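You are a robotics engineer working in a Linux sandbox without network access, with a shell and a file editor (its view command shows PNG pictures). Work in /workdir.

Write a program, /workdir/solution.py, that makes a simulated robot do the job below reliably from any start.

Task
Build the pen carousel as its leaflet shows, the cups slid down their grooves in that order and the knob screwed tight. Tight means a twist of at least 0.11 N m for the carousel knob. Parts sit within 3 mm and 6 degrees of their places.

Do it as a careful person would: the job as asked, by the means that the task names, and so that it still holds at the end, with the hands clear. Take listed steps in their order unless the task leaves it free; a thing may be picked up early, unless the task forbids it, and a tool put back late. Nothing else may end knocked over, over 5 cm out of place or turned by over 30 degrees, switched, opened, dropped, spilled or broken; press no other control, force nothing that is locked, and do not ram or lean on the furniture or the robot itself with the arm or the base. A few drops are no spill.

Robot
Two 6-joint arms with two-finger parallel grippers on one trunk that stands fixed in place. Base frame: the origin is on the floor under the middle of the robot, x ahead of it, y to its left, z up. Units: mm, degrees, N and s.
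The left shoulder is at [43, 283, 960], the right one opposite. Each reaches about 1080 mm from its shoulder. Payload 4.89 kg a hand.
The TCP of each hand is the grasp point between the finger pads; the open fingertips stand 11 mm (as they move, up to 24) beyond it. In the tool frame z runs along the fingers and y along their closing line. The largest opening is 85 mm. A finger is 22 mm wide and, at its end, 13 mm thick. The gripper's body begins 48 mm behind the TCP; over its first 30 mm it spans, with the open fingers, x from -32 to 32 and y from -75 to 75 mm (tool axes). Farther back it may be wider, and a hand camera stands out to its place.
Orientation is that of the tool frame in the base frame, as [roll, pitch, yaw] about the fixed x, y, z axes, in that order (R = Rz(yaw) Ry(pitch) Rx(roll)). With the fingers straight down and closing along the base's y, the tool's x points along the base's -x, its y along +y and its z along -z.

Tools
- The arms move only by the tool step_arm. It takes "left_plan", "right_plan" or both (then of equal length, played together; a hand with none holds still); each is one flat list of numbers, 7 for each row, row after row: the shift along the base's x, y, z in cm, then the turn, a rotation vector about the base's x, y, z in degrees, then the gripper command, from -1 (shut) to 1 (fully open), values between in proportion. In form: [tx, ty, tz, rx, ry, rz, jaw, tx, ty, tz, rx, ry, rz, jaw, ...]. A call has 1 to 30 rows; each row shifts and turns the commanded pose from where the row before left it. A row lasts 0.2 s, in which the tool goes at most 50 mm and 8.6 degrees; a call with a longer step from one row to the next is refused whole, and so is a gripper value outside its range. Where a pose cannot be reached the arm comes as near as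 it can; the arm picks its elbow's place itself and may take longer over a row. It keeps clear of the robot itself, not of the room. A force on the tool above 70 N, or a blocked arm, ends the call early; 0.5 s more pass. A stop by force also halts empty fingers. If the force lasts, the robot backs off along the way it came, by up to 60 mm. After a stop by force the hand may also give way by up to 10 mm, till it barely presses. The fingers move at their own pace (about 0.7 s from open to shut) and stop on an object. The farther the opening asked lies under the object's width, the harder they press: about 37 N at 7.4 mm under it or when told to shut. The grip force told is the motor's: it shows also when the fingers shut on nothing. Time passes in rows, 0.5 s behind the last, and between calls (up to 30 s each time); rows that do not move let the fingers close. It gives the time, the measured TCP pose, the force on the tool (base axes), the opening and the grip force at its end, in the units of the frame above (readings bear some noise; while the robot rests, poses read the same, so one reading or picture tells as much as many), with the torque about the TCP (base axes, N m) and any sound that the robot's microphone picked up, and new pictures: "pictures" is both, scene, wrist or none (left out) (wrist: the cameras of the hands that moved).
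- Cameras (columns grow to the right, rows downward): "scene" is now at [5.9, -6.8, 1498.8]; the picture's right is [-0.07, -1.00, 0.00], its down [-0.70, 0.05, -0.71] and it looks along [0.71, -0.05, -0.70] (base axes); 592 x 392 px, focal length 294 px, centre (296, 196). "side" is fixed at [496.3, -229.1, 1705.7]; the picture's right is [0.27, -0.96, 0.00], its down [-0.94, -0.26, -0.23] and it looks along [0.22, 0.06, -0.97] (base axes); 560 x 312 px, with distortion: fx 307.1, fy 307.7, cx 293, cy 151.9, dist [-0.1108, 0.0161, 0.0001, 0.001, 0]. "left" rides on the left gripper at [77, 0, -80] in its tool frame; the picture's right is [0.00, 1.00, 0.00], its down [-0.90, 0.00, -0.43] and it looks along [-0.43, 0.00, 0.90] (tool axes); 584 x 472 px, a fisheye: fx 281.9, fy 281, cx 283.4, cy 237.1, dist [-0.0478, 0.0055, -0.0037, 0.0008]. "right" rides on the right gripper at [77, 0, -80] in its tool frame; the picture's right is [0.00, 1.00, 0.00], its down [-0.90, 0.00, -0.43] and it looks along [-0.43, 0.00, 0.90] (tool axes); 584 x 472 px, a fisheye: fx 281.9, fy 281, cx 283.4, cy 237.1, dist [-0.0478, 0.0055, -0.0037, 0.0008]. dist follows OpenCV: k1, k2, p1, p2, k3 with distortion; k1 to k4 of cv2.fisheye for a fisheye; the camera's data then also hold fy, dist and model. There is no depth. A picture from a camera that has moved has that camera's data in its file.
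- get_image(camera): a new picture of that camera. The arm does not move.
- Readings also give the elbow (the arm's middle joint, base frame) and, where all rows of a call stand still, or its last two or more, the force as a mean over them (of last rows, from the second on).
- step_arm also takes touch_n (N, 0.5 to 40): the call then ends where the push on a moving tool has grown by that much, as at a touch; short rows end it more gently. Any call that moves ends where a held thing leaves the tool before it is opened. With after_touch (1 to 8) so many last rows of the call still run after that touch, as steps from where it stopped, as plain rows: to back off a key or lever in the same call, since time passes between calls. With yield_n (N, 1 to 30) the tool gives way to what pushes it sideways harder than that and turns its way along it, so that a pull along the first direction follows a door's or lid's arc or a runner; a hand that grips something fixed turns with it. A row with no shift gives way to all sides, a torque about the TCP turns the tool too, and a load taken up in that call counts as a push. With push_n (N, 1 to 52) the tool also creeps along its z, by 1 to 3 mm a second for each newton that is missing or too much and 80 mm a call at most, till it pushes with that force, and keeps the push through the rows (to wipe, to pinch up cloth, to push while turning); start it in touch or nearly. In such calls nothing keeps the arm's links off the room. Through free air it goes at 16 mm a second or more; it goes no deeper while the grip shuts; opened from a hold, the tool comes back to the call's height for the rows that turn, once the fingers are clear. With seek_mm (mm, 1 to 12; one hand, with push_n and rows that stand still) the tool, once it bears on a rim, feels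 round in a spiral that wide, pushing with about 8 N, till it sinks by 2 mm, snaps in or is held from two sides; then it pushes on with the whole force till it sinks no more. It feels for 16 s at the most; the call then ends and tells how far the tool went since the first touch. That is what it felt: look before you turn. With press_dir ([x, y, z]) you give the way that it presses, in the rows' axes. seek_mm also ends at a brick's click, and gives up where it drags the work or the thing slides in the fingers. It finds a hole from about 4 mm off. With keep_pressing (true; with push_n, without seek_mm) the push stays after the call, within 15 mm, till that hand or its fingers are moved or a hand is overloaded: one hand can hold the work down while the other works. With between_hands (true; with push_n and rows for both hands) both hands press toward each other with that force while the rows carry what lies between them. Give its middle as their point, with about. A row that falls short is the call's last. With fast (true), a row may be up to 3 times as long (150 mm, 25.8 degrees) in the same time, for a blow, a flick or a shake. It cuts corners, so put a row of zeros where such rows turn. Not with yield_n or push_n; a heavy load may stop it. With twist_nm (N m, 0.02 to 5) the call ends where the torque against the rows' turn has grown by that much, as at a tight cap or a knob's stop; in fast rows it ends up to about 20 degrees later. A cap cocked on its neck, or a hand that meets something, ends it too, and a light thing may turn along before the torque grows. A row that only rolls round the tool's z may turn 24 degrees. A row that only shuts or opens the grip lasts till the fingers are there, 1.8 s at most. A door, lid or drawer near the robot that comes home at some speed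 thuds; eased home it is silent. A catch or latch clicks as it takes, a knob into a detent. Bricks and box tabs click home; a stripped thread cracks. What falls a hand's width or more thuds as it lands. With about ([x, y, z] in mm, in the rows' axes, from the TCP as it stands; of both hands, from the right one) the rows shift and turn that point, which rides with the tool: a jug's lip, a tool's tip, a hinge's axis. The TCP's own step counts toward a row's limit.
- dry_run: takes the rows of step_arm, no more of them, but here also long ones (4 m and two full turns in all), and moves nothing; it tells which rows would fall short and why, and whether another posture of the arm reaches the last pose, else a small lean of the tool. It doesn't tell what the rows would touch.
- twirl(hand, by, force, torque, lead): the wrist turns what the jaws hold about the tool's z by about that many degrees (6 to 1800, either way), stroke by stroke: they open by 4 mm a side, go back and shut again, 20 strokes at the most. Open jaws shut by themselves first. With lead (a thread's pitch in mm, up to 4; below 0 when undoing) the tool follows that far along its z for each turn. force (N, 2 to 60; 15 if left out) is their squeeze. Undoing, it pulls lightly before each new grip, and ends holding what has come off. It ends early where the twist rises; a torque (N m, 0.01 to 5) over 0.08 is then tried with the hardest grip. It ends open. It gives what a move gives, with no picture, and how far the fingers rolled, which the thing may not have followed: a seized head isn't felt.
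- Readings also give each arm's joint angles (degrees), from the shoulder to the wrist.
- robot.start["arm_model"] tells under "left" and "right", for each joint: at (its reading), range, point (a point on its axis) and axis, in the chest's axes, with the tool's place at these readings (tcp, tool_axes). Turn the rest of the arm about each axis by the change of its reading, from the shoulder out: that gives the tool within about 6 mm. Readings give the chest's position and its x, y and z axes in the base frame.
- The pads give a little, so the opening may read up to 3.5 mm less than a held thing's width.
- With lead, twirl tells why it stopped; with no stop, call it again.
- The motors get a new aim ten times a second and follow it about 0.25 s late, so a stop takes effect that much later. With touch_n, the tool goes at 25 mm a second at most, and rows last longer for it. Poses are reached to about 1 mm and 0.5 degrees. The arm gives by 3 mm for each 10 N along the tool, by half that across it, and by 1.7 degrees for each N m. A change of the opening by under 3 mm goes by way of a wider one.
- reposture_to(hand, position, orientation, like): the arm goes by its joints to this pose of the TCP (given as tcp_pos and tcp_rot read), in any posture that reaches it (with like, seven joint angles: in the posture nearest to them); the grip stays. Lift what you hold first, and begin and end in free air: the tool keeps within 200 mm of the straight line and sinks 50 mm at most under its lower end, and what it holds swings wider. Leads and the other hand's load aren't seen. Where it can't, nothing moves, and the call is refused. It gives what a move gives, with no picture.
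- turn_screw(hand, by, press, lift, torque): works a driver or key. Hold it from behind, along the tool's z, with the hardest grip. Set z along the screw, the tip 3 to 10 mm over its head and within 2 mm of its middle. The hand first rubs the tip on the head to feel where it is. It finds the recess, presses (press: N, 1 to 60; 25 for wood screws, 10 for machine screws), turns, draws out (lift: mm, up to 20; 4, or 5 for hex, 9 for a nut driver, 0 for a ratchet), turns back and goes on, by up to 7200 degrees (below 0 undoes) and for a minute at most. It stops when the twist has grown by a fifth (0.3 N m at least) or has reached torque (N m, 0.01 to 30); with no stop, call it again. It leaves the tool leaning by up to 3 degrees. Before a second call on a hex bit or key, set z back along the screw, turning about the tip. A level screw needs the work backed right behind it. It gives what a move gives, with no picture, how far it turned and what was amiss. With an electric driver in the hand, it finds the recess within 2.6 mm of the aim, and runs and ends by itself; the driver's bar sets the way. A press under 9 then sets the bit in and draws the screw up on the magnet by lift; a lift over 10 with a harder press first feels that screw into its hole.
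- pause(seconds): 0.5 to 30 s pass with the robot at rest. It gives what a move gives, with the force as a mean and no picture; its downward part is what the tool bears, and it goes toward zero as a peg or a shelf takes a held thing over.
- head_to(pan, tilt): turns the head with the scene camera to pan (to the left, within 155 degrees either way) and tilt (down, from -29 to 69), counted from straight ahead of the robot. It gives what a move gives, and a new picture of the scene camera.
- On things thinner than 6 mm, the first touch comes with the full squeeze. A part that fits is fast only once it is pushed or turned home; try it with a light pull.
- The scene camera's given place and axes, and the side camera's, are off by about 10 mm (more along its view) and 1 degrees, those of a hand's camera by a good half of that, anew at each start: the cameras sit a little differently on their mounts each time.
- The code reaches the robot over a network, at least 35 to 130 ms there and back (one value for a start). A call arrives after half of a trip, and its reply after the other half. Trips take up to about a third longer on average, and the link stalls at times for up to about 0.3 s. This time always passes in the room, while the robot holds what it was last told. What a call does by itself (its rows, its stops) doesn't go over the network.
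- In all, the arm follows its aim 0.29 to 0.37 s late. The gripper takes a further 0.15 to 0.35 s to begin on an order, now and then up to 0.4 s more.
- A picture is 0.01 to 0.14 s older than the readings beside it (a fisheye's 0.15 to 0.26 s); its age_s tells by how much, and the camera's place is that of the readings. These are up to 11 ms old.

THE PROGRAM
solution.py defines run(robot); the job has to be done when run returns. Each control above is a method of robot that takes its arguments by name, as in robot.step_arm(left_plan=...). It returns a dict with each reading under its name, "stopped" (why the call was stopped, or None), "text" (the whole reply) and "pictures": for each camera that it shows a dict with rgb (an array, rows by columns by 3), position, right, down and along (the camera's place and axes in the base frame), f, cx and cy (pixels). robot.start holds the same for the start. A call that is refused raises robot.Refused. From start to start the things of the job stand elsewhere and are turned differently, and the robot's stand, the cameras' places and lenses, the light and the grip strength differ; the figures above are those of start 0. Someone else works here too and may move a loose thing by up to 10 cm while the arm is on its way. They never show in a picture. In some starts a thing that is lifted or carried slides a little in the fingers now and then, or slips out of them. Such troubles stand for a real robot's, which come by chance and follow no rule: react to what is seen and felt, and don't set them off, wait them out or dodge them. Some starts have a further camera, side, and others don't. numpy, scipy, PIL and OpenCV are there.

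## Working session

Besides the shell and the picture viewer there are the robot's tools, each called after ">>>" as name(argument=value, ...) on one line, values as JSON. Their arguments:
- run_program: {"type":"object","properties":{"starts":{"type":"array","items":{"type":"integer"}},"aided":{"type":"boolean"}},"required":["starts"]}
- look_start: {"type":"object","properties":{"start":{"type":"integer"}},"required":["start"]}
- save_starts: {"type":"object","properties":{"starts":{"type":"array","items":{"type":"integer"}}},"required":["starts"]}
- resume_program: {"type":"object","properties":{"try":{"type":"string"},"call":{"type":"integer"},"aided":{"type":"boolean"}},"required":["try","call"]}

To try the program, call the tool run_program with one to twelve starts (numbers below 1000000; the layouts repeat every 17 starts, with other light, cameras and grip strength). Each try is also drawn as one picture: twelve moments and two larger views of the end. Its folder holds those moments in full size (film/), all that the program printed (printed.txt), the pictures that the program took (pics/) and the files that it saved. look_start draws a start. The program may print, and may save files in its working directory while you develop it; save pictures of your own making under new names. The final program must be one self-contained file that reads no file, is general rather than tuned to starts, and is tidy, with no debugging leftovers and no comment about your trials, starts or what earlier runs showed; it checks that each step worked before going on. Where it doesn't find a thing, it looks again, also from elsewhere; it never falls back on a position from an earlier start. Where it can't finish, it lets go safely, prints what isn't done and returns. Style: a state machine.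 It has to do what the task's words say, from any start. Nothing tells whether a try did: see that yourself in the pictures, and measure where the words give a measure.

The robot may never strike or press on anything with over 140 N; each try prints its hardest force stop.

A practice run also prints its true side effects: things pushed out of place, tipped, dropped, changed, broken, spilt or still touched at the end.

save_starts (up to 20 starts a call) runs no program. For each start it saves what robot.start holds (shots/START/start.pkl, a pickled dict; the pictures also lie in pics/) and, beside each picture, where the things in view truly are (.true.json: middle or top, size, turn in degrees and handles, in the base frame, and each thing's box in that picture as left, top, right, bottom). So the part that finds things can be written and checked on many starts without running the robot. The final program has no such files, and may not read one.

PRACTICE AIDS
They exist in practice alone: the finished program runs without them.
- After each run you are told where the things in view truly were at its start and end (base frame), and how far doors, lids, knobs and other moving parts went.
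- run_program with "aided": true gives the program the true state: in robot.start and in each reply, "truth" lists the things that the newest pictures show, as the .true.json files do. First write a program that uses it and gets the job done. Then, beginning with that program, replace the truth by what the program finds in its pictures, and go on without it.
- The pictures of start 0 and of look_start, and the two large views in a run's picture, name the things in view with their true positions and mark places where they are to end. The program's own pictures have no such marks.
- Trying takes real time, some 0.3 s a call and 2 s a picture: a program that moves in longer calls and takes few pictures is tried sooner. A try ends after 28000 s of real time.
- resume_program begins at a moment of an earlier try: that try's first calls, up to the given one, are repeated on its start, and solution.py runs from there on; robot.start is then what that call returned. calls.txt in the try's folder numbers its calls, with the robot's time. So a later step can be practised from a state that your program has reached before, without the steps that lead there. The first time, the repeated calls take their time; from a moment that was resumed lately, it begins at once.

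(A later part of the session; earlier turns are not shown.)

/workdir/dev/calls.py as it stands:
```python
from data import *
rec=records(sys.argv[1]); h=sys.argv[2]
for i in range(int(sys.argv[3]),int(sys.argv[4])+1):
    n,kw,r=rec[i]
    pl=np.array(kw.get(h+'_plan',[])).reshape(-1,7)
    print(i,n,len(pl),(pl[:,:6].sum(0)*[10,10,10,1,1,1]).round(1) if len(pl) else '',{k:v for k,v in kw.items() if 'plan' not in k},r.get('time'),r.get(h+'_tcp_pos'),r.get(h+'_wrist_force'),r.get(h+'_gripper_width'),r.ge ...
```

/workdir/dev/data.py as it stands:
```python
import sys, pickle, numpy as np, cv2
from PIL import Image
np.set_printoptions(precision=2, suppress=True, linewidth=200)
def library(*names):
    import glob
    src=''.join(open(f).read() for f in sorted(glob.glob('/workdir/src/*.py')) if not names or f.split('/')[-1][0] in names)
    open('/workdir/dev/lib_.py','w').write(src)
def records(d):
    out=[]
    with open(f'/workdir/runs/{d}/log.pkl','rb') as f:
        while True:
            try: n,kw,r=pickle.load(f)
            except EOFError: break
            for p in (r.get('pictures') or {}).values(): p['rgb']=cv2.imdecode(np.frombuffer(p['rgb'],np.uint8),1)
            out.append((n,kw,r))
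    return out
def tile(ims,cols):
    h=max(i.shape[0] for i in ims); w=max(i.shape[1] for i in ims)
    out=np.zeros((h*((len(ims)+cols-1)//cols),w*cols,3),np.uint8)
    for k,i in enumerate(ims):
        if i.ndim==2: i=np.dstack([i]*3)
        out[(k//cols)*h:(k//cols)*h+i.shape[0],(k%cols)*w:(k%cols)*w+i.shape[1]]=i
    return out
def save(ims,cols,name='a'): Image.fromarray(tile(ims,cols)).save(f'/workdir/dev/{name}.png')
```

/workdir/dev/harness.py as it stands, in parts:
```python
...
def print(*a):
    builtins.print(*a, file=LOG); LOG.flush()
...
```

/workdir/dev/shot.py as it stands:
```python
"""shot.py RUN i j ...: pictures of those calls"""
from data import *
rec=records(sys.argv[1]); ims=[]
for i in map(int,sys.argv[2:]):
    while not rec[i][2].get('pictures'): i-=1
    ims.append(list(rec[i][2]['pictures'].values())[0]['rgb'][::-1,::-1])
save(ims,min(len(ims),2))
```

>>> run_program(starts=[0,2,4,5,7,9,11,13], aided=true)

```text
start 0: the program ran to its end; ended at 948 s after 480 calls; force stops 0; side effects: pc table was dropped, not set down; pc teal was dropped, not set down; picture: runs/021_start0/film.png
truly, at the start (base frame, mm): carousel foot middle [734.0, -96.0, 805.0], turned -98.0 degrees; bearing ring middle [623.0, 72.0, 734.0], turned -10.0 degrees; carousel turntable middle [804.0, 122.0, 786.0], turned -73.0 degrees; red pen cup middle [725.0, -292.0, 780.0], turned -96.0 degrees; yellow pen cup middle [849.0, -241.0, 774.0], turned 151.0 degrees; teal pen cup middle [904.0, -85.0, 768.0], turned 76.0 degrees; blue pen cup middle [639.0, -237.0, 762.0], turned -132.0 degrees; carousel knob middle [654.0, 199.0, 743.0], turned 172.0 degrees; teal washi tape roll middle [670.0, 300.0, 742.0], turned -90.0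 degrees; yellow washi tape roll middle [780.0, 305.0, 737.0], turned -90.0 degrees; tape stand middle [710.0, 430.0, 761.0], turned -90.0 degrees; pink washi tape roll middle [860.0, 390.0, 737.0], turned -90.0 degrees
truly, at the end (base frame, mm): carousel foot middle [734.0, -96.0, 805.0], turned -98.0 degrees; bearing ring middle [735.0, -97.0, 750.0], turned -107.0 degrees; carousel turntable middle [734.0, -96.0, 811.0], turned 180.0 degrees; red pen cup middle [783.0, -96.0, 810.0], turned 0.0 degrees; yellow pen cup middle [735.0, -48.0, 804.0], turned 90.0 degrees; teal pen cup middle [685.0, -96.0, 798.0], turned 180.0 degrees; blue pen cup middle [733.0, -145.0, 792.0], turned -90.0 degrees; carousel knob middle [734.0, -96.0, 881.0], turned -148.0 degrees; tape spindle middle [730.0, 570.0, 783.0], turned -90.0 degrees; tape stand middle [710.0, 430.0, 761.0], turned -90.0 degrees; teal washi tape roll middle [670.0, 300.0, 742.0], turned -90.0 degrees
built 7 t 947.6

start 2: the program ran to its end; ended at 1632 s after 1140 calls; force stops 0; side effects: none; picture: runs/021_start2/film.png
truly, at the start (base frame, mm): carousel foot middle [757.0, -63.0, 805.0], turned -87.0 degrees; bearing ring middle [768.0, -205.0, 734.0], turned -56.0 degrees; carousel turntable middle [821.0, 136.0, 786.0], turned -72.0 degrees; red pen cup middle [669.0, -271.0, 780.0], turned 169.0 degrees; yellow pen cup middle [644.0, -190.0, 774.0], turned -94.0 degrees; teal pen cup middle [910.0, -135.0, 768.0], turned -108.0 degrees; blue pen cup middle [834.0, -301.0, 762.0], turned 10.0 degrees; carousel knob middle [682.0, 63.0, 743.0], turned 87.0 degrees; teal washi tape roll middle [670.0, 300.0, 742.0], turned -90.0 degrees; yellow washi tape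 roll middle [780.0, 305.0, 737.0], turned -90.0 degrees
truly, at the end (base frame, mm): carousel foot middle [757.0, -63.0, 805.0], turned -87.0 degrees; bearing ring middle [757.0, -63.0, 750.0], turned 148.0 degrees; carousel turntable middle [757.0, -62.0, 811.0], turned -3.0 degrees; red pen cup middle [835.0, -221.0, 758.0], turned -7.0 degrees; yellow pen cup middle [644.0, -190.0, 774.0], turned -94.0 degrees; teal pen cup middle [910.0, -135.0, 768.0], turned -108.0 degrees; blue pen cup middle [719.0, -285.0, 762.0], turned 0.0 degrees; carousel knob middle [682.0, 63.0, 743.0], turned 87.0 degrees; tape spindle middle [730.0, 570.0, 783.0], turned -90.0 degrees; tape stand middle [710.0, 430.0, 761.0], turned -90.0 degrees; teal washi tape roll middle [670.0, 300.0, 742.0], turned -90.0 degrees
built 2 t 1632.0

start 4: the program ran to its end; ended at 935 s after 453 calls; force stops 0; side effects: none; picture: runs/021_start4/film.png
truly, at the start (base frame, mm): carousel foot middle [709.0, -62.0, 805.0], turned -86.0 degrees; bearing ring middle [892.0, -99.0, 734.0], turned 97.0 degrees; carousel turntable middle [751.0, 125.0, 786.0], turned -95.0 degrees; red pen cup middle [665.0, -233.0, 780.0], turned 69.0 degrees; yellow pen cup middle [764.0, -247.0, 774.0], turned -77.0 degrees; teal pen cup middle [834.0, -352.0, 768.0], turned 75.0 degrees; blue pen cup middle [856.0, -186.0, 762.0], turned 7.0 degrees; carousel knob middle [878.0, 86.0, 743.0], turned 51.0 degrees; teal washi tape roll middle [670.0, 300.0, 742.0], turned -90.0 degrees; yellow washi tape roll middle [780.0, 305.0, 737.0], turned -90.0 degrees; tape stand middle [710.0, 430.0, 761.0], turned -90.0 degrees
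truly, at the end (base frame, mm): carousel foot middle [709.0, -62.0, 805.0], turned -90.0 degrees; bearing ring middle [708.0, -62.0, 750.0], turned -4.0 degrees; carousel turntable middle [708.0, -62.0, 811.0], turned 22.0 degrees; red pen cup middle [726.0, -107.0, 810.0], turned -68.0 degrees; yellow pen cup middle [753.0, -43.0, 804.0], turned 22.0 degrees; teal pen cup middle [691.0, -17.0, 798.0], turned 112.0 degrees; blue pen cup middle [663.0, -80.0, 792.0], turned -159.0 degrees; carousel knob middle [709.0, -62.0, 881.0], turned 127.0 degrees; tape spindle middle [730.0, 570.0, 783.0], turned -90.0 degrees; tape stand middle [710.0, 430.0, 761.0], turned -90.0 degrees; teal washi tape roll middle [670.0, 300.0, 742.0], turned -90.0 degrees
built 7 t 935.2

start 5: the program ran to its end; ended at 637 s after 326 calls; force stops 0; side effects: pc table on the floor; picture: runs/021_start5/film.png
truly, at the start (base frame, mm): carousel foot middle [765.0, -78.0, 805.0], turned -105.0 degrees; bearing ring middle [619.0, 23.0, 734.0], turned 37.0 degrees; carousel turntable middle [782.0, 121.0, 786.0], turned -98.0 degrees; red pen cup middle [791.0, -388.0, 780.0], turned 141.0 degrees; yellow pen cup middle [898.0, -248.0, 774.0], turned 34.0 degrees; teal pen cup middle [790.0, -264.0, 768.0], turned -155.0 degrees; blue pen cup middle [683.0, -212.0, 762.0], turned 177.0 degrees; carousel knob middle [593.0, 218.0, 743.0], turned 59.0 degrees; teal washi tape roll middle [670.0, 300.0, 742.0], turned -90.0 degrees; yellow washi tape roll middle [780.0, 305.0, 737.0], turned -90.0 degrees; tape stand middle [710.0, 430.0, 761.0], turned -90.0 degrees
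truly, at the end (base frame, mm): carousel foot middle [765.0, -78.0, 805.0], turned -105.0 degrees; bearing ring middle [765.0, -78.0, 750.0], turned -110.0 degrees; carousel turntable middle [-19.0, -549.0, 56.0], turned -134.0 degrees; red pen cup middle [791.0, -388.0, 780.0], turned 141.0 degrees; yellow pen cup middle [898.0, -248.0, 774.0], turned 34.0 degrees; teal pen cup middle [790.0, -264.0, 768.0], turned -155.0 degrees; blue pen cup middle [695.0, -211.0, 762.0], turned -171.0 degrees; carousel knob middle [593.0, 218.0, 743.0], turned 59.0 degrees; tape spindle middle [730.0, 570.0, 783.0], turned -90.0 degrees; tape stand middle [710.0, 430.0, 761.0], turned -90.0 degrees; teal washi tape roll middle [670.0, 300.0, 742.0], turned -90.0 degrees
built 1 t 637.4

start 7: the program ran to its end; ended at 970 s after 488 calls; force stops 0; side effects: none; picture: runs/021_start7/film.png
truly, at the start (base frame, mm): carousel foot middle [742.0, -74.0, 805.0], turned -91.0 degrees; bearing ring middle [849.0, -10.0, 734.0], turned 91.0 degrees; carousel turntable middle [795.0, 143.0, 786.0], turned 64.0 degrees; red pen cup middle [823.0, -341.0, 780.0], turned -112.0 degrees; yellow pen cup middle [718.0, -216.0, 774.0], turned -9.0 degrees; teal pen cup middle [889.0, -159.0, 768.0], turned 133.0 degrees; blue pen cup middle [612.0, -5.0, 762.0], turned 83.0 degrees; carousel knob middle [641.0, 213.0, 743.0], turned -39.0 degrees; teal washi tape roll middle [670.0, 300.0, 742.0], turned -90.0 degrees; yellow washi tape roll middle [780.0, 305.0, 737.0], turned -90.0 degrees; tape stand middle [710.0, 430.0, 761.0], turned -90.0 degrees; pink washi tape roll middle [860.0, 390.0, 737.0], turned -90.0 degrees
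truly, at the end (base frame, mm): carousel foot middle [742.0, -74.0, 805.0], turned -91.0 degrees; bearing ring middle [742.0, -74.0, 750.0], turned 14.0 degrees; carousel turntable middle [742.0, -73.0, 811.0], turned -2.0 degrees; red pen cup middle [740.0, -121.0, 810.0], turned -92.0 degrees; yellow pen cup middle [790.0, -75.0, 804.0], turned -2.0 degrees; teal pen cup middle [744.0, -24.0, 798.0], turned 89.0 degrees; blue pen cup middle [694.0, -71.0, 792.0], turned 178.0 degrees; carousel knob middle [742.0, -74.0, 881.0], turned -8.0 degrees; tape spindle middle [730.0, 570.0, 783.0], turned -90.0 degrees; tape stand middle [710.0, 430.0, 761.0], turned -90.0 degrees; teal washi tape roll middle [670.0, 300.0, 742.0], turned -90.0 degrees
built 7 t 970.2

start 9: the program ran to its end; ended at 938 s after 440 calls; force stops 0; side effects: none; picture: runs/021_start9/film.png
truly, at the start (base frame, mm): carousel foot middle [749.0, -46.0, 805.0], turned -80.0 degrees; bearing ring middle [628.0, 76.0, 734.0], turned -78.0 degrees; carousel turntable middle [798.0, 149.0, 786.0], turned -96.0 degrees; red pen cup middle [881.0, -9.0, 780.0], turned -48.0 degrees; yellow pen cup middle [787.0, -333.0, 774.0], turned 29.0 degrees; teal pen cup middle [655.0, -261.0, 768.0], turned -99.0 degrees; blue pen cup middle [835.0, -217.0, 762.0], turned 79.0 degrees; carousel knob middle [665.0, 211.0, 743.0], turned -113.0 degrees; teal washi tape roll middle [670.0, 300.0, 742.0], turned -90.0 degrees; yellow washi tape roll middle [780.0, 305.0, 737.0], turned -90.0 degrees; tape stand middle [710.0, 430.0, 761.0], turned -90.0 degrees; pink washi tape roll middle [860.0, 390.0, 737.0], turned -90.0 degrees; blue washi tape roll middle [860.0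, 475.0, 740.0], turned -90.0 degrees; tape spindle middle [730.0, 570.0, 783.0], turned -90.0 degrees; tape stand leaflet middle [1039.0, 430.0, 863.0], turned -90.0 degrees
truly, at the end (base frame, mm): carousel foot middle [749.0, -46.0, 805.0], turned -81.0 degrees; bearing ring middle [749.0, -46.0, 750.0], turned 29.0 degrees; carousel turntable middle [749.0, -46.0, 811.0], turned -91.0 degrees; red pen cup middle [748.0, -94.0, 810.0], turned -91.0 degrees; yellow pen cup middle [797.0, -48.0, 804.0], turned -1.0 degrees; teal pen cup middle [751.0, 2.0, 798.0], turned 88.0 degrees; blue pen cup middle [701.0, -44.0, 792.0], turned 178.0 degrees; carousel knob middle [749.0, -46.0, 881.0], turned -69.0 degrees; tape spindle middle [730.0, 570.0, 783.0], turned -90.0 degrees; tape stand middle [710.0, 430.0, 761.0], turned -90.0 degrees; teal washi tape roll middle [670.0, 300.0, 742.0], turned -90.0 degrees
built 7 t 938.0

start 11: the program ran to its end; ended at 1016 s after 497 calls; force stops 0; side effects: pc teal was dropped, not set down; pc yellow was dropped, not set down; picture: runs/021_start11/film.png
truly, at the start (base frame, mm): carousel foot middle [662.0, -70.0, 805.0], turned 33.0 degrees; bearing ring middle [717.0, -248.0, 734.0], turned -177.0 degrees; carousel turntable middle [813.0, 152.0, 786.0], turned -158.0 degrees; red pen cup middle [829.0, -117.0, 780.0], turned -110.0 degrees; yellow pen cup middle [903.0, -223.0, 774.0], turned 104.0 degrees; teal pen cup middle [805.0, -310.0, 768.0], turned -131.0 degrees; blue pen cup middle [641.0, -254.0, 762.0], turned 120.0 degrees; carousel knob middle [665.0, 179.0, 743.0], turned -122.0 degrees; teal washi tape roll middle [670.0, 300.0, 742.0], turned -90.0 degrees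; yellow washi tape roll middle [780.0, 305.0, 737.0], turned -90.0 degrees; tape stand middle [710.0, 430.0, 761.0], turned -90.0 degrees; pink washi tape roll middle [860.0, 390.0, 737.0], turned -90.0 degrees
truly, at the end (base frame, mm): carousel foot middle [662.0, -69.0, 805.0], turned 33.0 degrees; bearing ring middle [663.0, -69.0, 750.0], turned 175.0 degrees; carousel turntable middle [663.0, -69.0, 811.0], turned -103.0 degrees; red pen cup middle [652.0, -116.0, 810.0], turned -103.0 degrees; yellow pen cup middle [710.0, -81.0, 804.0], turned -14.0 degrees; teal pen cup middle [674.0, -22.0, 798.0], turned 78.0 degrees; blue pen cup middle [616.0, -58.0, 792.0], turned 167.0 degrees; carousel knob middle [662.0, -69.0, 881.0], turned 170.0 degrees; tape spindle middle [730.0, 570.0, 783.0], turned -90.0 degrees; tape stand middle [710.0, 430.0, 761.0], turned -90.0 degrees; teal washi tape roll middle [670.0, 300.0, 742.0], turned -90.0 degrees
built 7 t 1016.3

start 13: the program ran to its end; ended at 3305 s after 1666 calls; force stops 0; side effects: pc foot is still touched; pc ring does not stay where it was left; pc teal does not stay where it was left; pc yellow does not stay where it was left; pc blue does not stay where it was left; pc table does not stay where it was left; picture: runs/021_start13/film.png
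truly, at the start (base frame, mm): carousel foot middle [790.0, -99.0, 805.0], turned 63.0 degrees; bearing ring middle [952.0, -19.0, 734.0], turned -2.0 degrees; carousel turntable middle [874.0, 106.0, 786.0], turned 177.0 degrees; red pen cup middle [851.0, -259.0, 780.0], turned 66.0 degrees; yellow pen cup middle [735.0, -391.0, 774.0], turned 110.0 degrees; teal pen cup middle [934.0, -356.0, 768.0], turned -83.0 degrees; blue pen cup middle [827.0, -346.0, 762.0], turned 80.0 degrees; carousel knob middle [738.0, 128.0, 743.0], turned 104.0 degrees; teal washi tape roll middle [720.0, 300.0, 742.0], turned -90.0 degrees
truly, at the end (base frame, mm): carousel foot middle [803.0, -172.0, 826.0], turned -73.0 degrees; bearing ring middle [821.0, -179.0, 774.0], turned -119.0 degrees; carousel turntable middle [801.0, -171.0, 831.0], turned -123.0 degrees; red pen cup middle [946.0, -202.0, 758.0], turned -45.0 degrees; yellow pen cup middle [776.0, -212.0, 821.0], turned -124.0 degrees; teal pen cup middle [843.0, -197.0, 836.0], turned -32.0 degrees; blue pen cup middle [832.0, -132.0, 816.0], turned 59.0 degrees; carousel knob middle [865.0, -30.0, 746.0], turned -58.0 degrees; carousel leaflet middle [1154.0, -94.0, 863.0], turned -85.0 degrees; tape spindle middle [780.0, 570.0, 783.0], turned -90.0 degrees; tape stand middle [760.0, 430.0, 761.0], turned -90.0 degrees
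built 6 t 3304.8
```

```bash
cd /workdir; python3 dev/judge.py 021 | grep -v "forced drop" | cut -c1-150 | awk '/==/{n=0} n++<26'
```

```text
== 021_start0 END t=948 calls 
   54 DROP ring from [644.  -6. 901.]
   54 # 57 ['heard: thud']
   107 mate: the turntable does not sit in the fingers as it did
   111 plan left turntable mounts=False cost 0 lean 0->0 roll 59->-98 from [804. 123. 730.] to [756. 124. 730.] cpu 0.1
   111 DROP turntable from [756. 124. 901.]
   111 # 113 ['heard: thud']
   187 DROP yellow cup from [690.  45. 879.]
   187 # 190 ['heard: thud']
   233 no dump Can't pickle <class '<run_path>.Table'>: import of module '<run_path>' failed
   233 plan right teal cup mounts=False cost 45 lean 12->12 roll -115->-3 from [905. -82. 729.] to [ 849. -236.  730.] cpu 0.6
   242 take: the fingers did not close on the teal cup
   263 no dump Can't pickle <class '<run_path>.Table'>: import of module '<run_path>' failed
   263 plan right teal cup mounts=False cost 50 lean 12->12 roll -125->-27 from [886.  -7. 730.] to [693.  88. 730.] cpu 1.4
   295 DROP teal cup from [845.  25. 750.]
   327 DROP teal cup from [712.  37. 882.]
   327 # 329 ['heard: thud']
   332 seated teal cup False [0.79 0.65] [-0.03  0.03 -4.39 -0.3   0.18 -0.99]
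   338 no dump Can't pickle <class '<run_path>.Table'>: import of module '<run_path>' failed
   338 plan left teal cup mounts=False cost 30 lean 1->1 roll -86->18 from [619. 109. 754.] to [662. 100. 755.] cpu 2.5
   360 no dump Can't pickle <class '<run_path>.Table'>: import of module '<run_path>' failed
   360 plan left teal cup mounts=False cost 113 lean 45->45 roll 19->10 from [662.  99. 755.] to [621. 100. 730.] cpu 1.2
   378 seated teal cup False [0.75 0.82] [-0.02  0.   -0.22 -0.02  0.07  0.18]
   probes ring:6.2 turn: turn:7.1 red:6.9 yell:6.3 teal: teal:0.1,7.0 blue:6.2 knob:5.9 examine 11
== 021_start2 END t=1632 calls
   55 DROP ring from [ 767. -204.  833.]
   69 DROP ring from [762.   4. 810.]
   116 DROP turntable from [820. 137. 810.]
   120 seated turntable False [0.76 0.59] [-0.07  0.   -0.8   0.03 -0.67 -1.49]
   151 no dump Can't pickle <class '<run_path>.Table'>: import of module '<run_path>' failed
   151 plan right red cup mounts=False cost 24 lean 0->0 roll 77->-4 from [ 665. -271.  729.] to [ 720. -281.  729.] cpu 0.4
   185 DROP red cup from [ 676. -205.  834.]
   208 no dump Can't pickle <class '<run_path>.Table'>: import of module '<run_path>' failed
   208 plan right blue cup mounts=False cost 16 lean 0->0 roll 12->-0 from [ 837. -301.  729.] to [ 723. -284.  729.] cpu 3.4
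   229 no dump Can't pickle <class '<run_path>.Table'>: import of module '<run_path>' failed
   229 plan right blue cup mounts=False cost 11 lean 0->0 roll -0->-0 from [ 723. -283.  730.] to [ 723. -284.  729.] cpu 2.5
   249 no dump Can't pickle <class '<run_path>.Table'>: import of module '<run_path>' failed
   249 plan right blue cup mounts=False cost 11 lean 0->0 roll -1->-0 from [ 723. -283.  730.] to [ 723. -284.  729.] cpu 2.2
   270 no dump Can't pickle <class '<run_path>.Table'>: import of module '<run_path>' failed
   270 plan right blue cup mounts=False cost 11 lean 0->0 roll -1->-0 from [ 724. -285.  730.] to [ 723. -284.  729.] cpu 2.4
   275 DROP blue cup from [ 723. -285.  737.]
   282 plan right blue cup mounts=False cost 0 lean 0->0 roll -1->-0 from [ 723. -285.  730.] to [ 723. -284.  729.] cpu 0.3
   291 no dump Can't pickle <class '<run_path>.Table'>: import of module '<run_path>' failed
   291 plan right blue cup mounts=False cost 11 lean 0->0 roll -0->-0 from [ 724. -283.  731.] to [ 723. -284.  729.] cpu 3.2
   310 no dump Can't pickle <class '<run_path>.Table'>: import of module '<run_path>' failed
   310 plan right blue cup mounts=False cost 11 lean 0->0 roll -0->-0 from [ 725. -285.  730.] to [ 723. -284.  729.] cpu 3.2
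   329 no dump Can't pickle <class '<run_path>.Table'>: import of module '<run_path>' failed
   329 plan right blue cup mounts=False cost 11 lean 0->0 roll -0->-0 from [ 723. -284.  730.] to [ 723. -284.  729.] cpu 3.0
   349 no dump Can't pickle <class '<run_path>.Table'>: import of module '<run_path>' failed
   349 plan right blue cup mounts=False cost 11 lean 0->0 roll -0->-0 from [ 723. -286.  730.] to [ 723. -284.  729.] cpu 2.1
== 021_start4 END t=935 calls 
   84 DROP turntable from [709. -61. 889.]
   130 DROP yellow cup from [827. -57. 810.]
   141 no dump Can't pickle <class '<run_path>.Table'>: import of module '<run_path>' failed
   141 plan left yellow cup mounts=False cost 56 lean 12->12 roll -98->13 from [847. -35. 754.] to [824. 103. 755.] cpu 3.0
   166 no dump Can't pickle <class '<run_path>.Table'>: import of module '<run_path>' failed
   166 plan right yellow cup mounts=False cost 120 lean 45->45 roll -26->-79 from [824. 104. 757.] to [783. 101. 730.] cpu 0.7
   234 DROP teal cup from [861. -29. 809.]
   263 DROP teal cup from [873. -50. 774.]
   282 The teal cup is not where it was.
   288 no dump Can't pickle <class '<run_path>.Table'>: import of module '<run_path>' failed
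   288 plan right teal cup mounts=False cost 55 lean 12->12 roll 7->26 from [912. -90. 730.] to [ 851. -293.  730.] cpu 0.5
   301 DROP teal cup from [913. -91. 810.]
   356 no dump Can't pickle <class '<run_path>.Table'>: import of module '<run_path>' failed
   356 plan right blue cup mounts=False cost 19 lean 0->0 roll -0->-162 from [ 859. -186.  730.] to [ 849. -189.  730.] cpu 0.7
   probes ring:8.8 turn: red:7.4 yell:5.8 teal:0.1,6.4 blue:5.6 knob:1.8 examine 15
== 021_start5 END t=637 calls 
   85 DROP turntable from [ 630. -213.  810.]
   85 # 87 ['heard: thud, thud']
   151 seated turntable False [0.44 0.19] [-0.18 -0.31  1.2  -0.28  0.15 -0.45]
   267 The turntable cannot be found.
   267 Not done: the turntable is not in its place.
   probes ring:7.0 examine 0
== 021_start7 END t=970 calls 
   112 DROP red cup from [711.  55. 835.]
   112 # 114 ['heard: thud']
   135 DROP red cup from [696.  68. 814.]
   178 no dump Can't pickle <class '<run_path>.Table'>: import of module '<run_path>' failed
   178 plan right yellow cup mounts=False cost 21 lean 0->0 roll 75->88 from [ 721. -216.  730.] to [ 747. -260.  730.] cpu 0.4
   209 DROP yellow cup from [ 747. -260.  823.]
   236 DROP yellow cup from [793.  23. 882.]
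   236 # 238 ['heard: thud']
   255 no dump Can't pickle <class '<run_path>.Table'>: import of module '<run_path>' failed
   255 plan left yellow cup mounts=False cost 117 lean 45->45 roll 20->-97 from [684. 227. 754.] to [723. 160. 730.] cpu 0.4
   296 DROP yellow cup from [793.  61. 792.]
   384 seated teal cup False [0.83 0.45] [-0.11 -0.33 -3.71 -1.13 -0.01 -0.31]
   384 plan right teal cup mounts=True cost 35 lean 1->3 roll 69->70 from [740. -28. 760.] to [742. -23. 760.] cpu 0.2
   probes ring:7.5 turn:6.6 red:6.3 yell: yell:5.3 teal:5.7 teal:5.9 blue:7.0 knob:6.1 examine 16
== 021_start9 END t=938 calls 
   44 The ring is not where it was.
   111 plan left red cup mounts=True cost 39 lean 12->12 roll -30->24 from [883. -11. 729.] to [800. -46. 759.] cpu 0.1
   125 DROP red cup from [875.  31. 750.]
   136 plan left red cup mounts=True cost 39 lean 12->12 roll -47->24 from [895.  29. 729.] to [800. -46. 759.] cpu 0.0
   144 DROP red cup from [894.  29. 734.]
   149 plan left red cup mounts=False cost 15 lean 12->12 roll -46->-82 from [895.  29. 729.] to [744. 133. 729.] cpu 0.2
   152 set_down: something is in the way on the table
   156 plan left red cup mounts=False cost 14 lean 12->12 roll -44->-81 from [895.  29. 729.] to [744. 133. 729.] cpu 0.3
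   177 DROP red cup from [840.  96. 791.]
   183 seated red cup False [0.77 0.84] [ 0.18 -0.02  2.38 -0.78  0.78 -0.66]
   207 DROP red cup from [755.  74. 774.]
   212 seated red cup False [0.75 0.84] [-0.08 -0.12 -2.51 -0.23  0.08 -0.84]
   218 no dump Can't pickle <class '<run_path>.Table'>: import of module '<run_path>' failed
   218 plan left red cup mounts=False cost 103 lean 45->45 roll 56->-94 from [787.  95. 754.] to [744. 133. 729.] cpu 0.4
   254 DROP red cup from [597.  -0. 750.]
   probes ring:8.0 turn:8.7 red:7.0 yell:5.4 teal:6.4 blue:6.4 knob:6.0 examine 11
== 021_start11 END t=1016 calls
   71 The turntable is not where it was.
   171 DROP yellow cup from [ 849. -168.  750.]
   195 DROP yellow cup from [ 756. -120.  882.]
   195 # 197 ['heard: thud']
   206 no dump Can't pickle <class '<run_path>.Table'>: import of module '<run_path>' failed
   206 plan right yellow cup mounts=False cost 149 lean 33->57 roll -42->1 from [ 796. -129.  754.] to [ 831. -163.  730.] cpu 0.7
   278 mate: the teal cup does not sit in the fingers as it did
   284 plan right teal cup mounts=False cost 0 lean 0->0 roll -129->80 from [ 803. -312.  730.] to [ 805. -305.  730.] cpu 0.3
   284 DROP teal cup from [761. -43. 883.]
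   295 no dump Can't pickle <class '<run_path>.Table'>: import of module '<run_path>' failed
   295 plan left teal cup mounts=False cost 108 lean 45->46 roll 82->113 from [814.  34. 755.] to [805.  67. 730.] cpu 0.8
   334 DROP teal cup from [740. -41. 882.]
   357 no dump Can't pickle <class '<run_path>.Table'>: import of module '<run_path>' failed
   357 plan left teal cup mounts=False cost 109 lean 45->46 roll -31->86 from [ 915. -111.  762.] to [853. -29. 730.] cpu 0.9
   376 DROP teal cup from [841.   4. 767.]
   probes ring:7.7 turn:7.1 red:-4.6,-4.2,-4.1,6.3 yell: yell:6.1 teal: teal: teal:6.5 blue:6.1 knob:3.6 examine 15
== 021_start13 END t=3305 calls
   0 plan right ring mounts=True cost 77 lean 22->22 roll -150->-37 from [952. -19. 729.] to [790. -99. 745.] cpu 0.3
   53 DROP ring from [ 790. -221.  845.]
   53 # 55 ['heard: thud']
   58 seated ring False [0.81 0.89] [-0.03 -0.05 -4.77  0.04 -0.01  0.  ]
   58 plan right ring mounts=True cost 64 lean 22->21 roll 76->-38 from [ 843. -196.  731.] to [790. -99. 745.] cpu 0.7
   86 plan left turntable mounts=True cost 57 lean 12->12 roll 111->130 from [874. 106. 729.] to [790. -99. 754.] cpu 1.5
   142 DROP red cup from [ 803. -165.  881.]
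   142 # 144 ['heard: thud']
   232 The carousel is not where it was.
   237 DROP blue cup from [831. -80. 919.]
   650 no dump Can't pickle <class '<run_path>.Table'>: import of module '<run_path>' failed
   650 plan right foot mounts=False cost 23 lean 0->0 roll -114->104 from [798. -98. 729.] to [ 840. -200.  729.] cpu 1.2
   654 The foot is not where it was.
   670 seated blue cup False [0.56 0.  ] [ 0.05  0.05 -3.14 -0.44  0.15 -0.64]
   730 seated blue cup False [0.5  0.02] [-0.08  0.02 -3.12 -0.31 -0.39 -0.62]
   730 no dump Can't pickle <class '<run_path>.Table'>: import of module '<run_path>' failed
   730 plan right foot mounts=False cost 26 lean 0->0 roll -68->-59 from [798. -98. 729.] to [ 852. -212.  729.] cpu 1.1
   736 The foot is not where it was.
   763 seated blue cup False [0.48 0.1 ] [ 0.43 -0.29  3.62  0.88  0.99  1.  ]
   889 seated blue cup False [0.49 0.  ] [ 0.1  -0.02 -2.3  -0.48  0.21  2.25]
   1014 seated blue cup False [0.4  0.05] [ 0.08 -0.06 -3.22 -0.52  0.14  2.7 ]
   1257 seated blue cup False [0.49 0.01] [ 0.19 -0.22 -2.93  0.37  0.11 -3.66]
   1257 seated blue cup False [0.45 0.  ] [ 0.04  0.07 -3.03 -0.5   0.43  2.09]
   1295 plan right blue cup mounts=True cost 36 lean 1->0 roll 124->-141 from [758. -65. 758.] to [ 766. -137.  759.] cpu 0.1
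   1299 The blue cup is not where it was.
```

View /workdir/runs/021_start13/film.png

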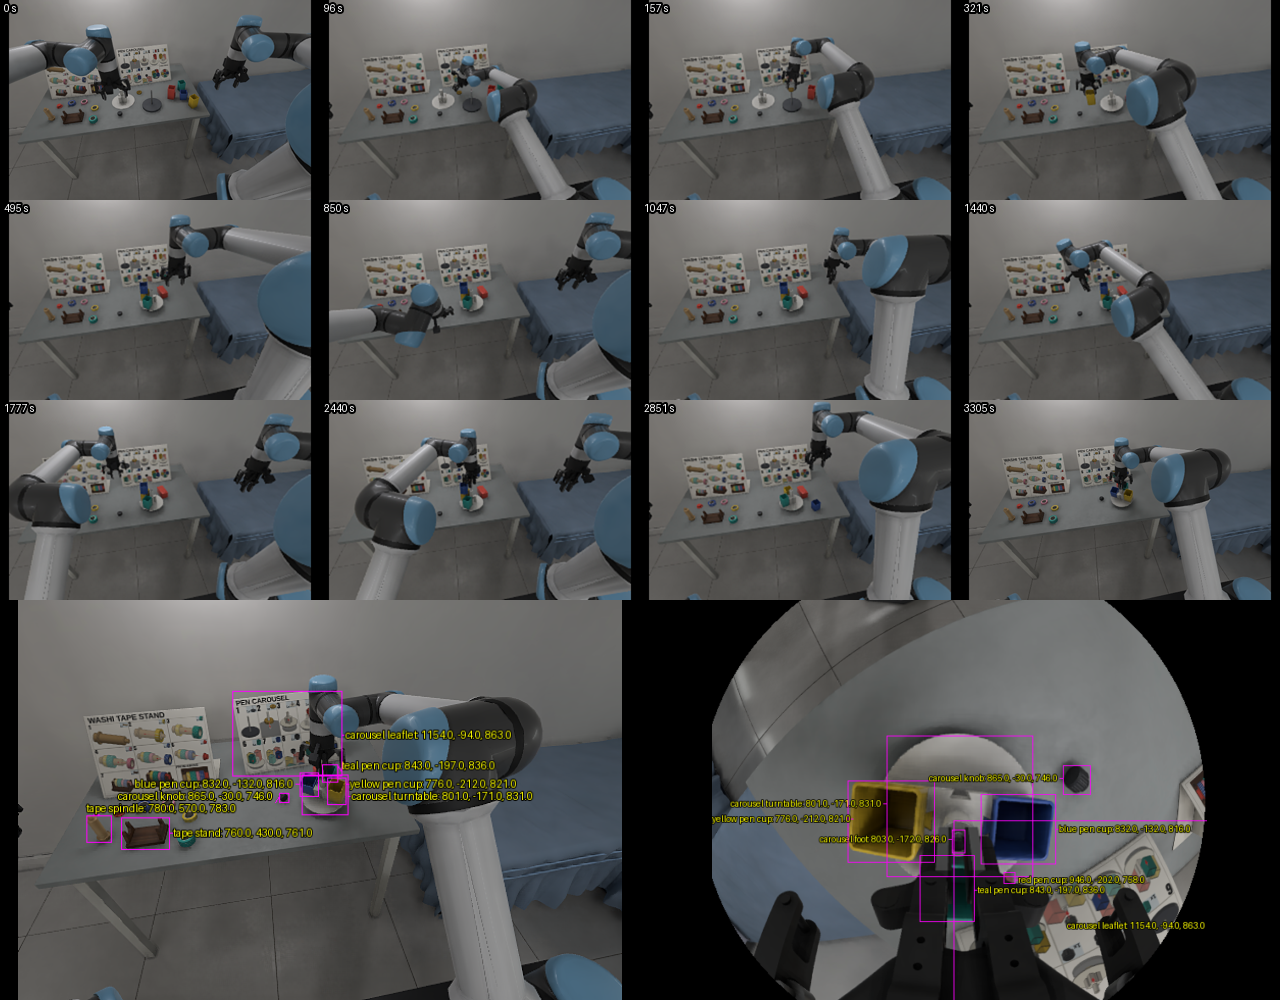

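```bash
cd /workdir && awk '/^\[22[0-9] /{p=1} p' runs/021_start13/trace.txt | grep -v "step_arm" | cut -c1-170 | head -36; echo; grep -B8 -A3 "does not sit" runs/021_start0/trace.txt runs/021_start11/trace.txt -h | cut -c1-190;  grep -B5 -A5 "did not close" runs/021_start0/trace.txt | cut -c1-190; grep -B9 "in the way" runs/021_start9/trace.txt | cut -c1-190
```

```text
[220 t=402] examine right []
   track blue cup True [0.81 0.68] [ 827.48 -344.73  729.35] ERR [-0.1  0.4 -0.6] yaw 0.1 tilt 0.1/0 [ 0.7 -0.7 -0.8 -0.6 -1.3 -2.4 -2.6 -2.5]
   plan right blue cup mounts=True cost 24 lean 0->0 roll 83->-14 from [ 827. -345.  729.] to [ 841. -100.  759.] cpu 0.0
[224 t=412] approach right blue cup
   track blue cup True [0.8  0.77] [ 827.3  -345.24  729.81] ERR [-0.2 -0.2 -0.2] yaw 0.2 tilt 0.1/0 [ 1.3 -1.  -0.8 -0.8 -1.6 -3.5 -3.4 -3.7]
[228 t=415] take right blue cup
[232 t=423] carry right blue cup
   load True [0.79 0.76] at [ 0.46 -0.08 63.36] step [ 0.18  0.35 -0.27 -0.04  0.09  0.27] w 49.9 ERR [ 0.4 -0.2  0.1] yaw 0.3 tilt 0.3/0
   track foot False [0.33 0.42] [789.56 -99.57 730.15] ERR [-0.4 -0.3 -0.2] yaw -15.4 tilt 0.2/0 
The carousel is not where it was.
[237 t=430] seek right ['foot']
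   load True [0.79 0.76] at [ 0.47 -0.07 63.35] step [-0.01  0.01  0.01  0.02  0.01  0.01] w 49.9 ERR [ 0.4 -0.2  0.1] yaw 0.3 tilt 0.3/0
   track foot False [0.33 0.45] [789.56 -99.57 730.15] ERR [-0.4 -0.3 -0.2] yaw -15.4 tilt 0.2/0 
   locate foot False
   load True [0.76 0.82] at [ 1.98 -0.19 64.22] step [-1.51 -0.13 -0.86 -0.24  1.47  0.33] w 49.9 ERR [ 0.3 -0.2 -1.7] yaw -0.2 tilt 1.7/4
   track foot False [0.2  0.24] [789.56 -99.57 730.15] ERR [-8.4 -1.3 -0.2] yaw 38.6 tilt 0.2/0 
   locate foot False
   DROP blue cup from [831. -80. 919.]
seek: forced drop
[246 t=448] recover right blue cup
[248 t=451] seek right ['foot', 'blue cup']
   track foot False [0.04 0.09] [789.56 -99.57 730.15] ERR [-8.4 -1.3 -0.2] yaw 38.6 tilt 0.2/0 
   locate foot False
   track foot False [0.15 0.11] [789.56 -99.57 730.15] ERR [-8.4 -1.3 -0.2] yaw 38.6 tilt 0.2/0 
   locate foot False
   track foot False [0.18 0.09] [789.56 -99.57 730.15] ERR [-8.4 -1.3 -0.2] yaw 38.6 tilt 0.2/0 
   locate foot False
   track foot False [0.16 0.06] [789.56 -99.57 730.15] ERR [-8.4 -1.3 -0.2] yaw 38.6 tilt 0.2/0 
   locate foot False
   track foot False [0.22 0.19] [789.56 -99.57 730.15] ERR [-8.4 -1.3 -0.2] yaw 38.6 tilt 0.2/0 
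   locate foot False
   seated blue cup False [0.18 0.2 ] [ 0.14  0.39 -1.01 -1.08  1.06 -1.74]
   track blue cup False [0.07 0.11] [837.4  -98.56 919.19] ERR [ 24.4 -46.6  71.3] yaw 5.8 tilt 1.8/0 [ 1.3 -1.  -0.8 -0.8 -1.6 -3.5 -3.4 -3.7]
   locate blue cup False
[308 t=554] seek left ['foot', 'blue cup']
   track foot False [0.21 0.19] [789.56 -99.57 730.15] ERR [-8.4 -1.3 -0.2] yaw 38.6 tilt 0.2/0 

   track turntable True [0.79 0.61] [804.18 122.75 730.33] ERR [0.1 0.8 0.3] yaw -0.6 tilt 0.1/0 
[98 t=178] take left turntable
   # 99 step_arm 5  [804.8, 122.8, 828.3] F [0.7, 0.0, 0.1] M [-0.01, -0.02, -0.01] 
[102 t=185] carry left turntable
   load False [0.27 0.61] at [ 0.78  0.54 99.06] step [-1.64  3.24 -6.3  -0.56 -0.69  0.35] w 21.7 ERR [ 2.3 -3.1 32.8] yaw -0.2 tilt 0.3/0
   track foot True [0.57 0.86] [734.19 -95.6  729.68] ERR [0.3 0.5 0.2] yaw 0.0 tilt 0.1/0 
[107 t=192] mate left turntable
   load False [-0.    0.12] at [ 0.78  0.54 99.06] step [ 0.46 -0.21  1.57 -1.08 -1.05 -0.31] w 21.3 ERR [  8.2 -36.3  21.2] yaw 6.1 tilt 0.2/39
mate: the turntable does not sit in the fingers as it did
[111 t=197] recover left turntable
   plan left turntable mounts=False cost 0 lean 0->0 roll 59->-98 from [804. 123. 730.] to [756. 124. 730.] cpu 0.1
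[111 t=197] carry left turntable
--
   track teal cup True [0.79 0.73] [ 803.22 -312.04  730.18] ERR [0.2 0.3 0.2] yaw 0.5 tilt 0.0/0 [ 1.4 -1.5 -0.7 -0.9 -1.9 -3.7 -3.  -4.6]
[268 t=443] take right teal cup
   # 269 step_arm 5  [802.5, -312.2, 804.8] F [0.0, 0.3, 0.1] M [0.03, 0.0, 0.02] 
[273 t=452] carry right teal cup
   load False [0.37 0.62] at [ 0.58  0.52 75.12] step [ 1.02  0.53  1.43  0.86 -1.16 -0.84] w 49.9 ERR [-0.5 -0.3 17.3] yaw -0.1 tilt 0.4/1
   track foot True [0.8  0.69] [662.61 -69.77 731.22] ERR [ 0.3 -0.6  0.9] yaw 0.2 tilt 0.2/0 
[278 t=463] mate right teal cup
   load False [0.39 0.51] at [ 0.58  0.52 75.12] step [ 0.6  -0.32 -1.83  0.   -0.81 -0.07] w 49.9 ERR [-1.   0.3 17.2] yaw -0.2 tilt 0.5/1
mate: the teal cup does not sit in the fingers as it did
[284 t=470] recover right teal cup
   plan right teal cup mounts=False cost 0 lean 0->0 roll -129->80 from [ 803. -312.  730.] to [ 805. -305.  730.] cpu 0.3
[284 t=470] carry right teal cup
   plan right teal cup mounts=False cost 45 lean 12->12 roll -115->-3 from [905. -82. 729.] to [ 849. -236.  730.] cpu 0.6
[238 t=400] approach right teal cup
   track teal cup True [0.86 0.61] [905.18 -82.88 729.72] ERR [ 0.5 -0.7 -0.3] yaw -0.0 tilt 0.1/0 [ 1.  -1.1 -1.5 -1.9 -4.1 -6.8 -6.  -6. ]
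[242 t=409] take right teal cup
   # 243 step_arm 5  [905.2, -86.4, 805.3] F [-0.4, -0.7, 0.1] M [0.02, 0.0, 0.0] 
take: the fingers did not close on the teal cup
[245 t=415] recover right teal cup
[247 t=418] seek right ['teal cup']
   seated teal cup False [0.16 0.  ] [ 0.1   0.04 -0.36 -0.75  0.39  0.65]
   track teal cup False [0.05 0.  ] [905.18 -82.88 729.72] ERR [ 19.5 -75.7  -0.3] yaw 2.0 tilt 0.1/0 [ 1.  -1.1 -1.5 -1.9 -4.1 -6.8 -6.  -6. ]
   locate teal cup True [885.59  -6.71 729.72] tilt 0 ERR [-0.1  0.4 -0.3] yaw 0.2 tilt 0.2/0 [ 0.   0.   0.   0.  -0.7 -0.7 -0.7 -0.7]
   DROP red cup from [894.  29. 734.]
take: forced drop
[149 t=268] recover left red cup
   plan left red cup mounts=False cost 15 lean 12->12 roll -46->-82 from [895.  29. 729.] to [744. 133. 729.] cpu 0.2
[149 t=268] carry left red cup
[152 t=273] set_down left red cup
   load True [0.48 0.85] at [19.18 -0.95 99.67] step [-0.07 -0.49 -2.05 -0.32  0.4  -1.27] w 50.0 ERR [ 0.3 -0.6  4.3] yaw -0.9 tilt 0.5/0
   # 155 step_arm 5  [744.3, 134.5, 840.5] F [0.0, 0.2, -1.0] M [0.01, 0.0, -0.02] depth 74.4
   # 156 step_arm 4 STOP [744.3, 134.7, 836.2] F [-0.6, -0.9, 0.8] M [-0.06, 0.03, 0.01] depth 78.7
set_down: something is in the way on the table
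```

```bash
cd /workdir/dev && python3 calls.py 021_start13 right 230 246 | cut -c1-170; python3 shot.py 021_start13 228 237 244 250; python3 - <<'E'
from data import *
rec=records('021_start13')
for i in (219,224,228,237,239,244,250):
    while not rec[i][2].get('truth'): i-=1
    print(i,[(t['name'][:12],np.round(t['centre']).tolist(),t['yaw']) for t in rec[i][2]['truth'] if 'cup' in t['name'] or 'turnt' in t['name']])
E
```

```text
230 step_arm 1 [0.9 0.6 0.4 0.2 0.1 0.1] {} 419.2 [827.4, -344.8, 792.7] [0.0, 0.1, 0.2] 66.9 0.0 
231 step_arm 1 [0. 0. 0. 0. 0. 0.] {} 421.2 [827.3, -344.7, 792.9] [-0.3, 0.9, 2.5] 49.9 39.7 
232 step_arm 5 [0. 0. 8. 0. 0. 0.] {} 423.0 [826.5, -344.9, 800.9] [-0.8, 0.5, -0.9] 49.9 39.7 
233 step_arm 2 [ 0.  0. 36.  0.  0.  0.] {} 424.9 [826.3, -346.0, 835.8] [0.2, -0.1, -0.4] 49.9 40.0 
234 step_arm 10 [ 13.7 110.9   0.   -0.1  -0.1 -79.2] {} 427.7 [840.3, -234.1, 836.2] [-0.4, -0.6, -0.3] 49.9 39.7 
235 step_arm 3 [ 0.   0.  59.5 -0.   0.   0. ] {} 429.0 [841.8, -233.3, 896.6] [0.4, 0.0, -1.1] 49.9 40.3 
236 pause 0  {'seconds': 0.5} 430.1 [841.8, -233.3, 896.4] [-0.7, -0.1, -0.5] 49.9 39.5 
237 get_image 0  {'camera': 'right'} None None None None None 
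238 pause 0  {'seconds': 0.5} 431.5 [841.8, -233.3, 896.4] [0.6, 1.1, -0.6] 49.9 39.7 
239 get_image 0  {'camera': 'right'} None None None None None 
240 step_arm 2 [ 0.   0.  37.6  0.   0.   0. ] {} 433.6 [841.4, -234.0, 934.5] [-0.6, -0.1, -0.2] 49.9 39.7 
241 step_arm 15 [-51.5 285.1   0.    0.2   0.2   0.4] {} 437.4 [789.6, 51.1, 934.2] [-0.3, -0.7, 0.8] 49.9 39.8 
242 step_arm 2 [ 0.   0.  49.4  0.   0.  -0. ] {} 438.5 [789.4, 49.6, 983.5] [0.0, 1.0, -0.4] 49.9 39.6 
243 pause 0  {'seconds': 0.5} 439.6 [789.4, 49.6, 983.4] [0.1, 0.5, -1.3] 49.9 39.4 
244 get_image 0  {'camera': 'right'} None None None None None 
245 step_arm 8 [  50.  -150.     0.     0.1   -0.1    0.2] {} 446.1 [839.2, -98.9, 983.9] [0.3, -0.5, 0.4] 57.8 0.1 
246 step_arm 2 [0 0 0 0 0 0] {} 448.1 [839.5, -98.8, 983.4] [0.6, -0.2, -0.2] 0.2 32.4 
219 [('carousel tur', [790.0, -99.0, 811.0], 179.0), ('red pen cup', [822.0, -255.0, 758.0], 124.0), ('yellow pen c', [741.0, -99.0, 804.0], -179.0), ('teal pen cup', [789.0, -147.0, 798.0], -91.0), ('blue pen cup', [827.0, -348.0, 762.0], 79.0)]
224 [('carousel tur', [790.0, -99.0, 811.0], 179.0), ('red pen cup', [822.0, -255.0, 758.0], 124.0), ('yellow pen c', [741.0, -99.0, 804.0], -179.0), ('teal pen cup', [789.0, -147.0, 798.0], -91.0), ('blue pen cup', [827.0, -348.0, 762.0], 79.0)]
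228 [('carousel tur', [790.0, -99.0, 811.0], 179.0), ('red pen cup', [822.0, -255.0, 758.0], 124.0), ('yellow pen c', [741.0, -99.0, 804.0], -179.0), ('teal pen cup', [789.0, -147.0, 798.0], -91.0), ('blue pen cup', [827.0, -348.0, 762.0], 79.0)]
237 [('carousel tur', [790.0, -99.0, 811.0], -165.0), ('red pen cup', [897.0, -184.0, 758.0], 115.0), ('yellow pen c', [742.0, -112.0, 804.0], -164.0), ('teal pen cup', [801.0, -146.0, 798.0], -75.0), ('blue pen cup', [838.0, -233.0, 865.0], 0.0)]
239 [('carousel tur', [790.0, -99.0, 811.0], -165.0), ('red pen cup', [897.0, -184.0, 758.0], 115.0), ('yellow pen c', [742.0, -112.0, 804.0], -164.0), ('teal pen cup', [801.0, -146.0, 798.0], -75.0), ('blue pen cup', [838.0, -233.0, 865.0], 0.0)]
244 [('carousel tur', [798.0, -98.0, 811.0], 51.0), ('red pen cup', [900.0, -197.0, 758.0], 96.0), ('yellow pen c', [830.0, -60.0, 804.0], 48.0), ('teal pen cup', [759.0, -68.0, 798.0], 143.0), ('blue pen cup', [785.0, 50.0, 953.0], 1.0)]
250 [('carousel tur', [798.0, -98.0, 811.0], 51.0), ('red pen cup', [900.0, -197.0, 758.0], 96.0), ('yellow pen c', [830.0, -61.0, 804.0], 48.0), ('teal pen cup', [759.0, -68.0, 798.0], 142.0), ('blue pen cup', [811.0, -52.0, 880.0], -5.0)]
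```

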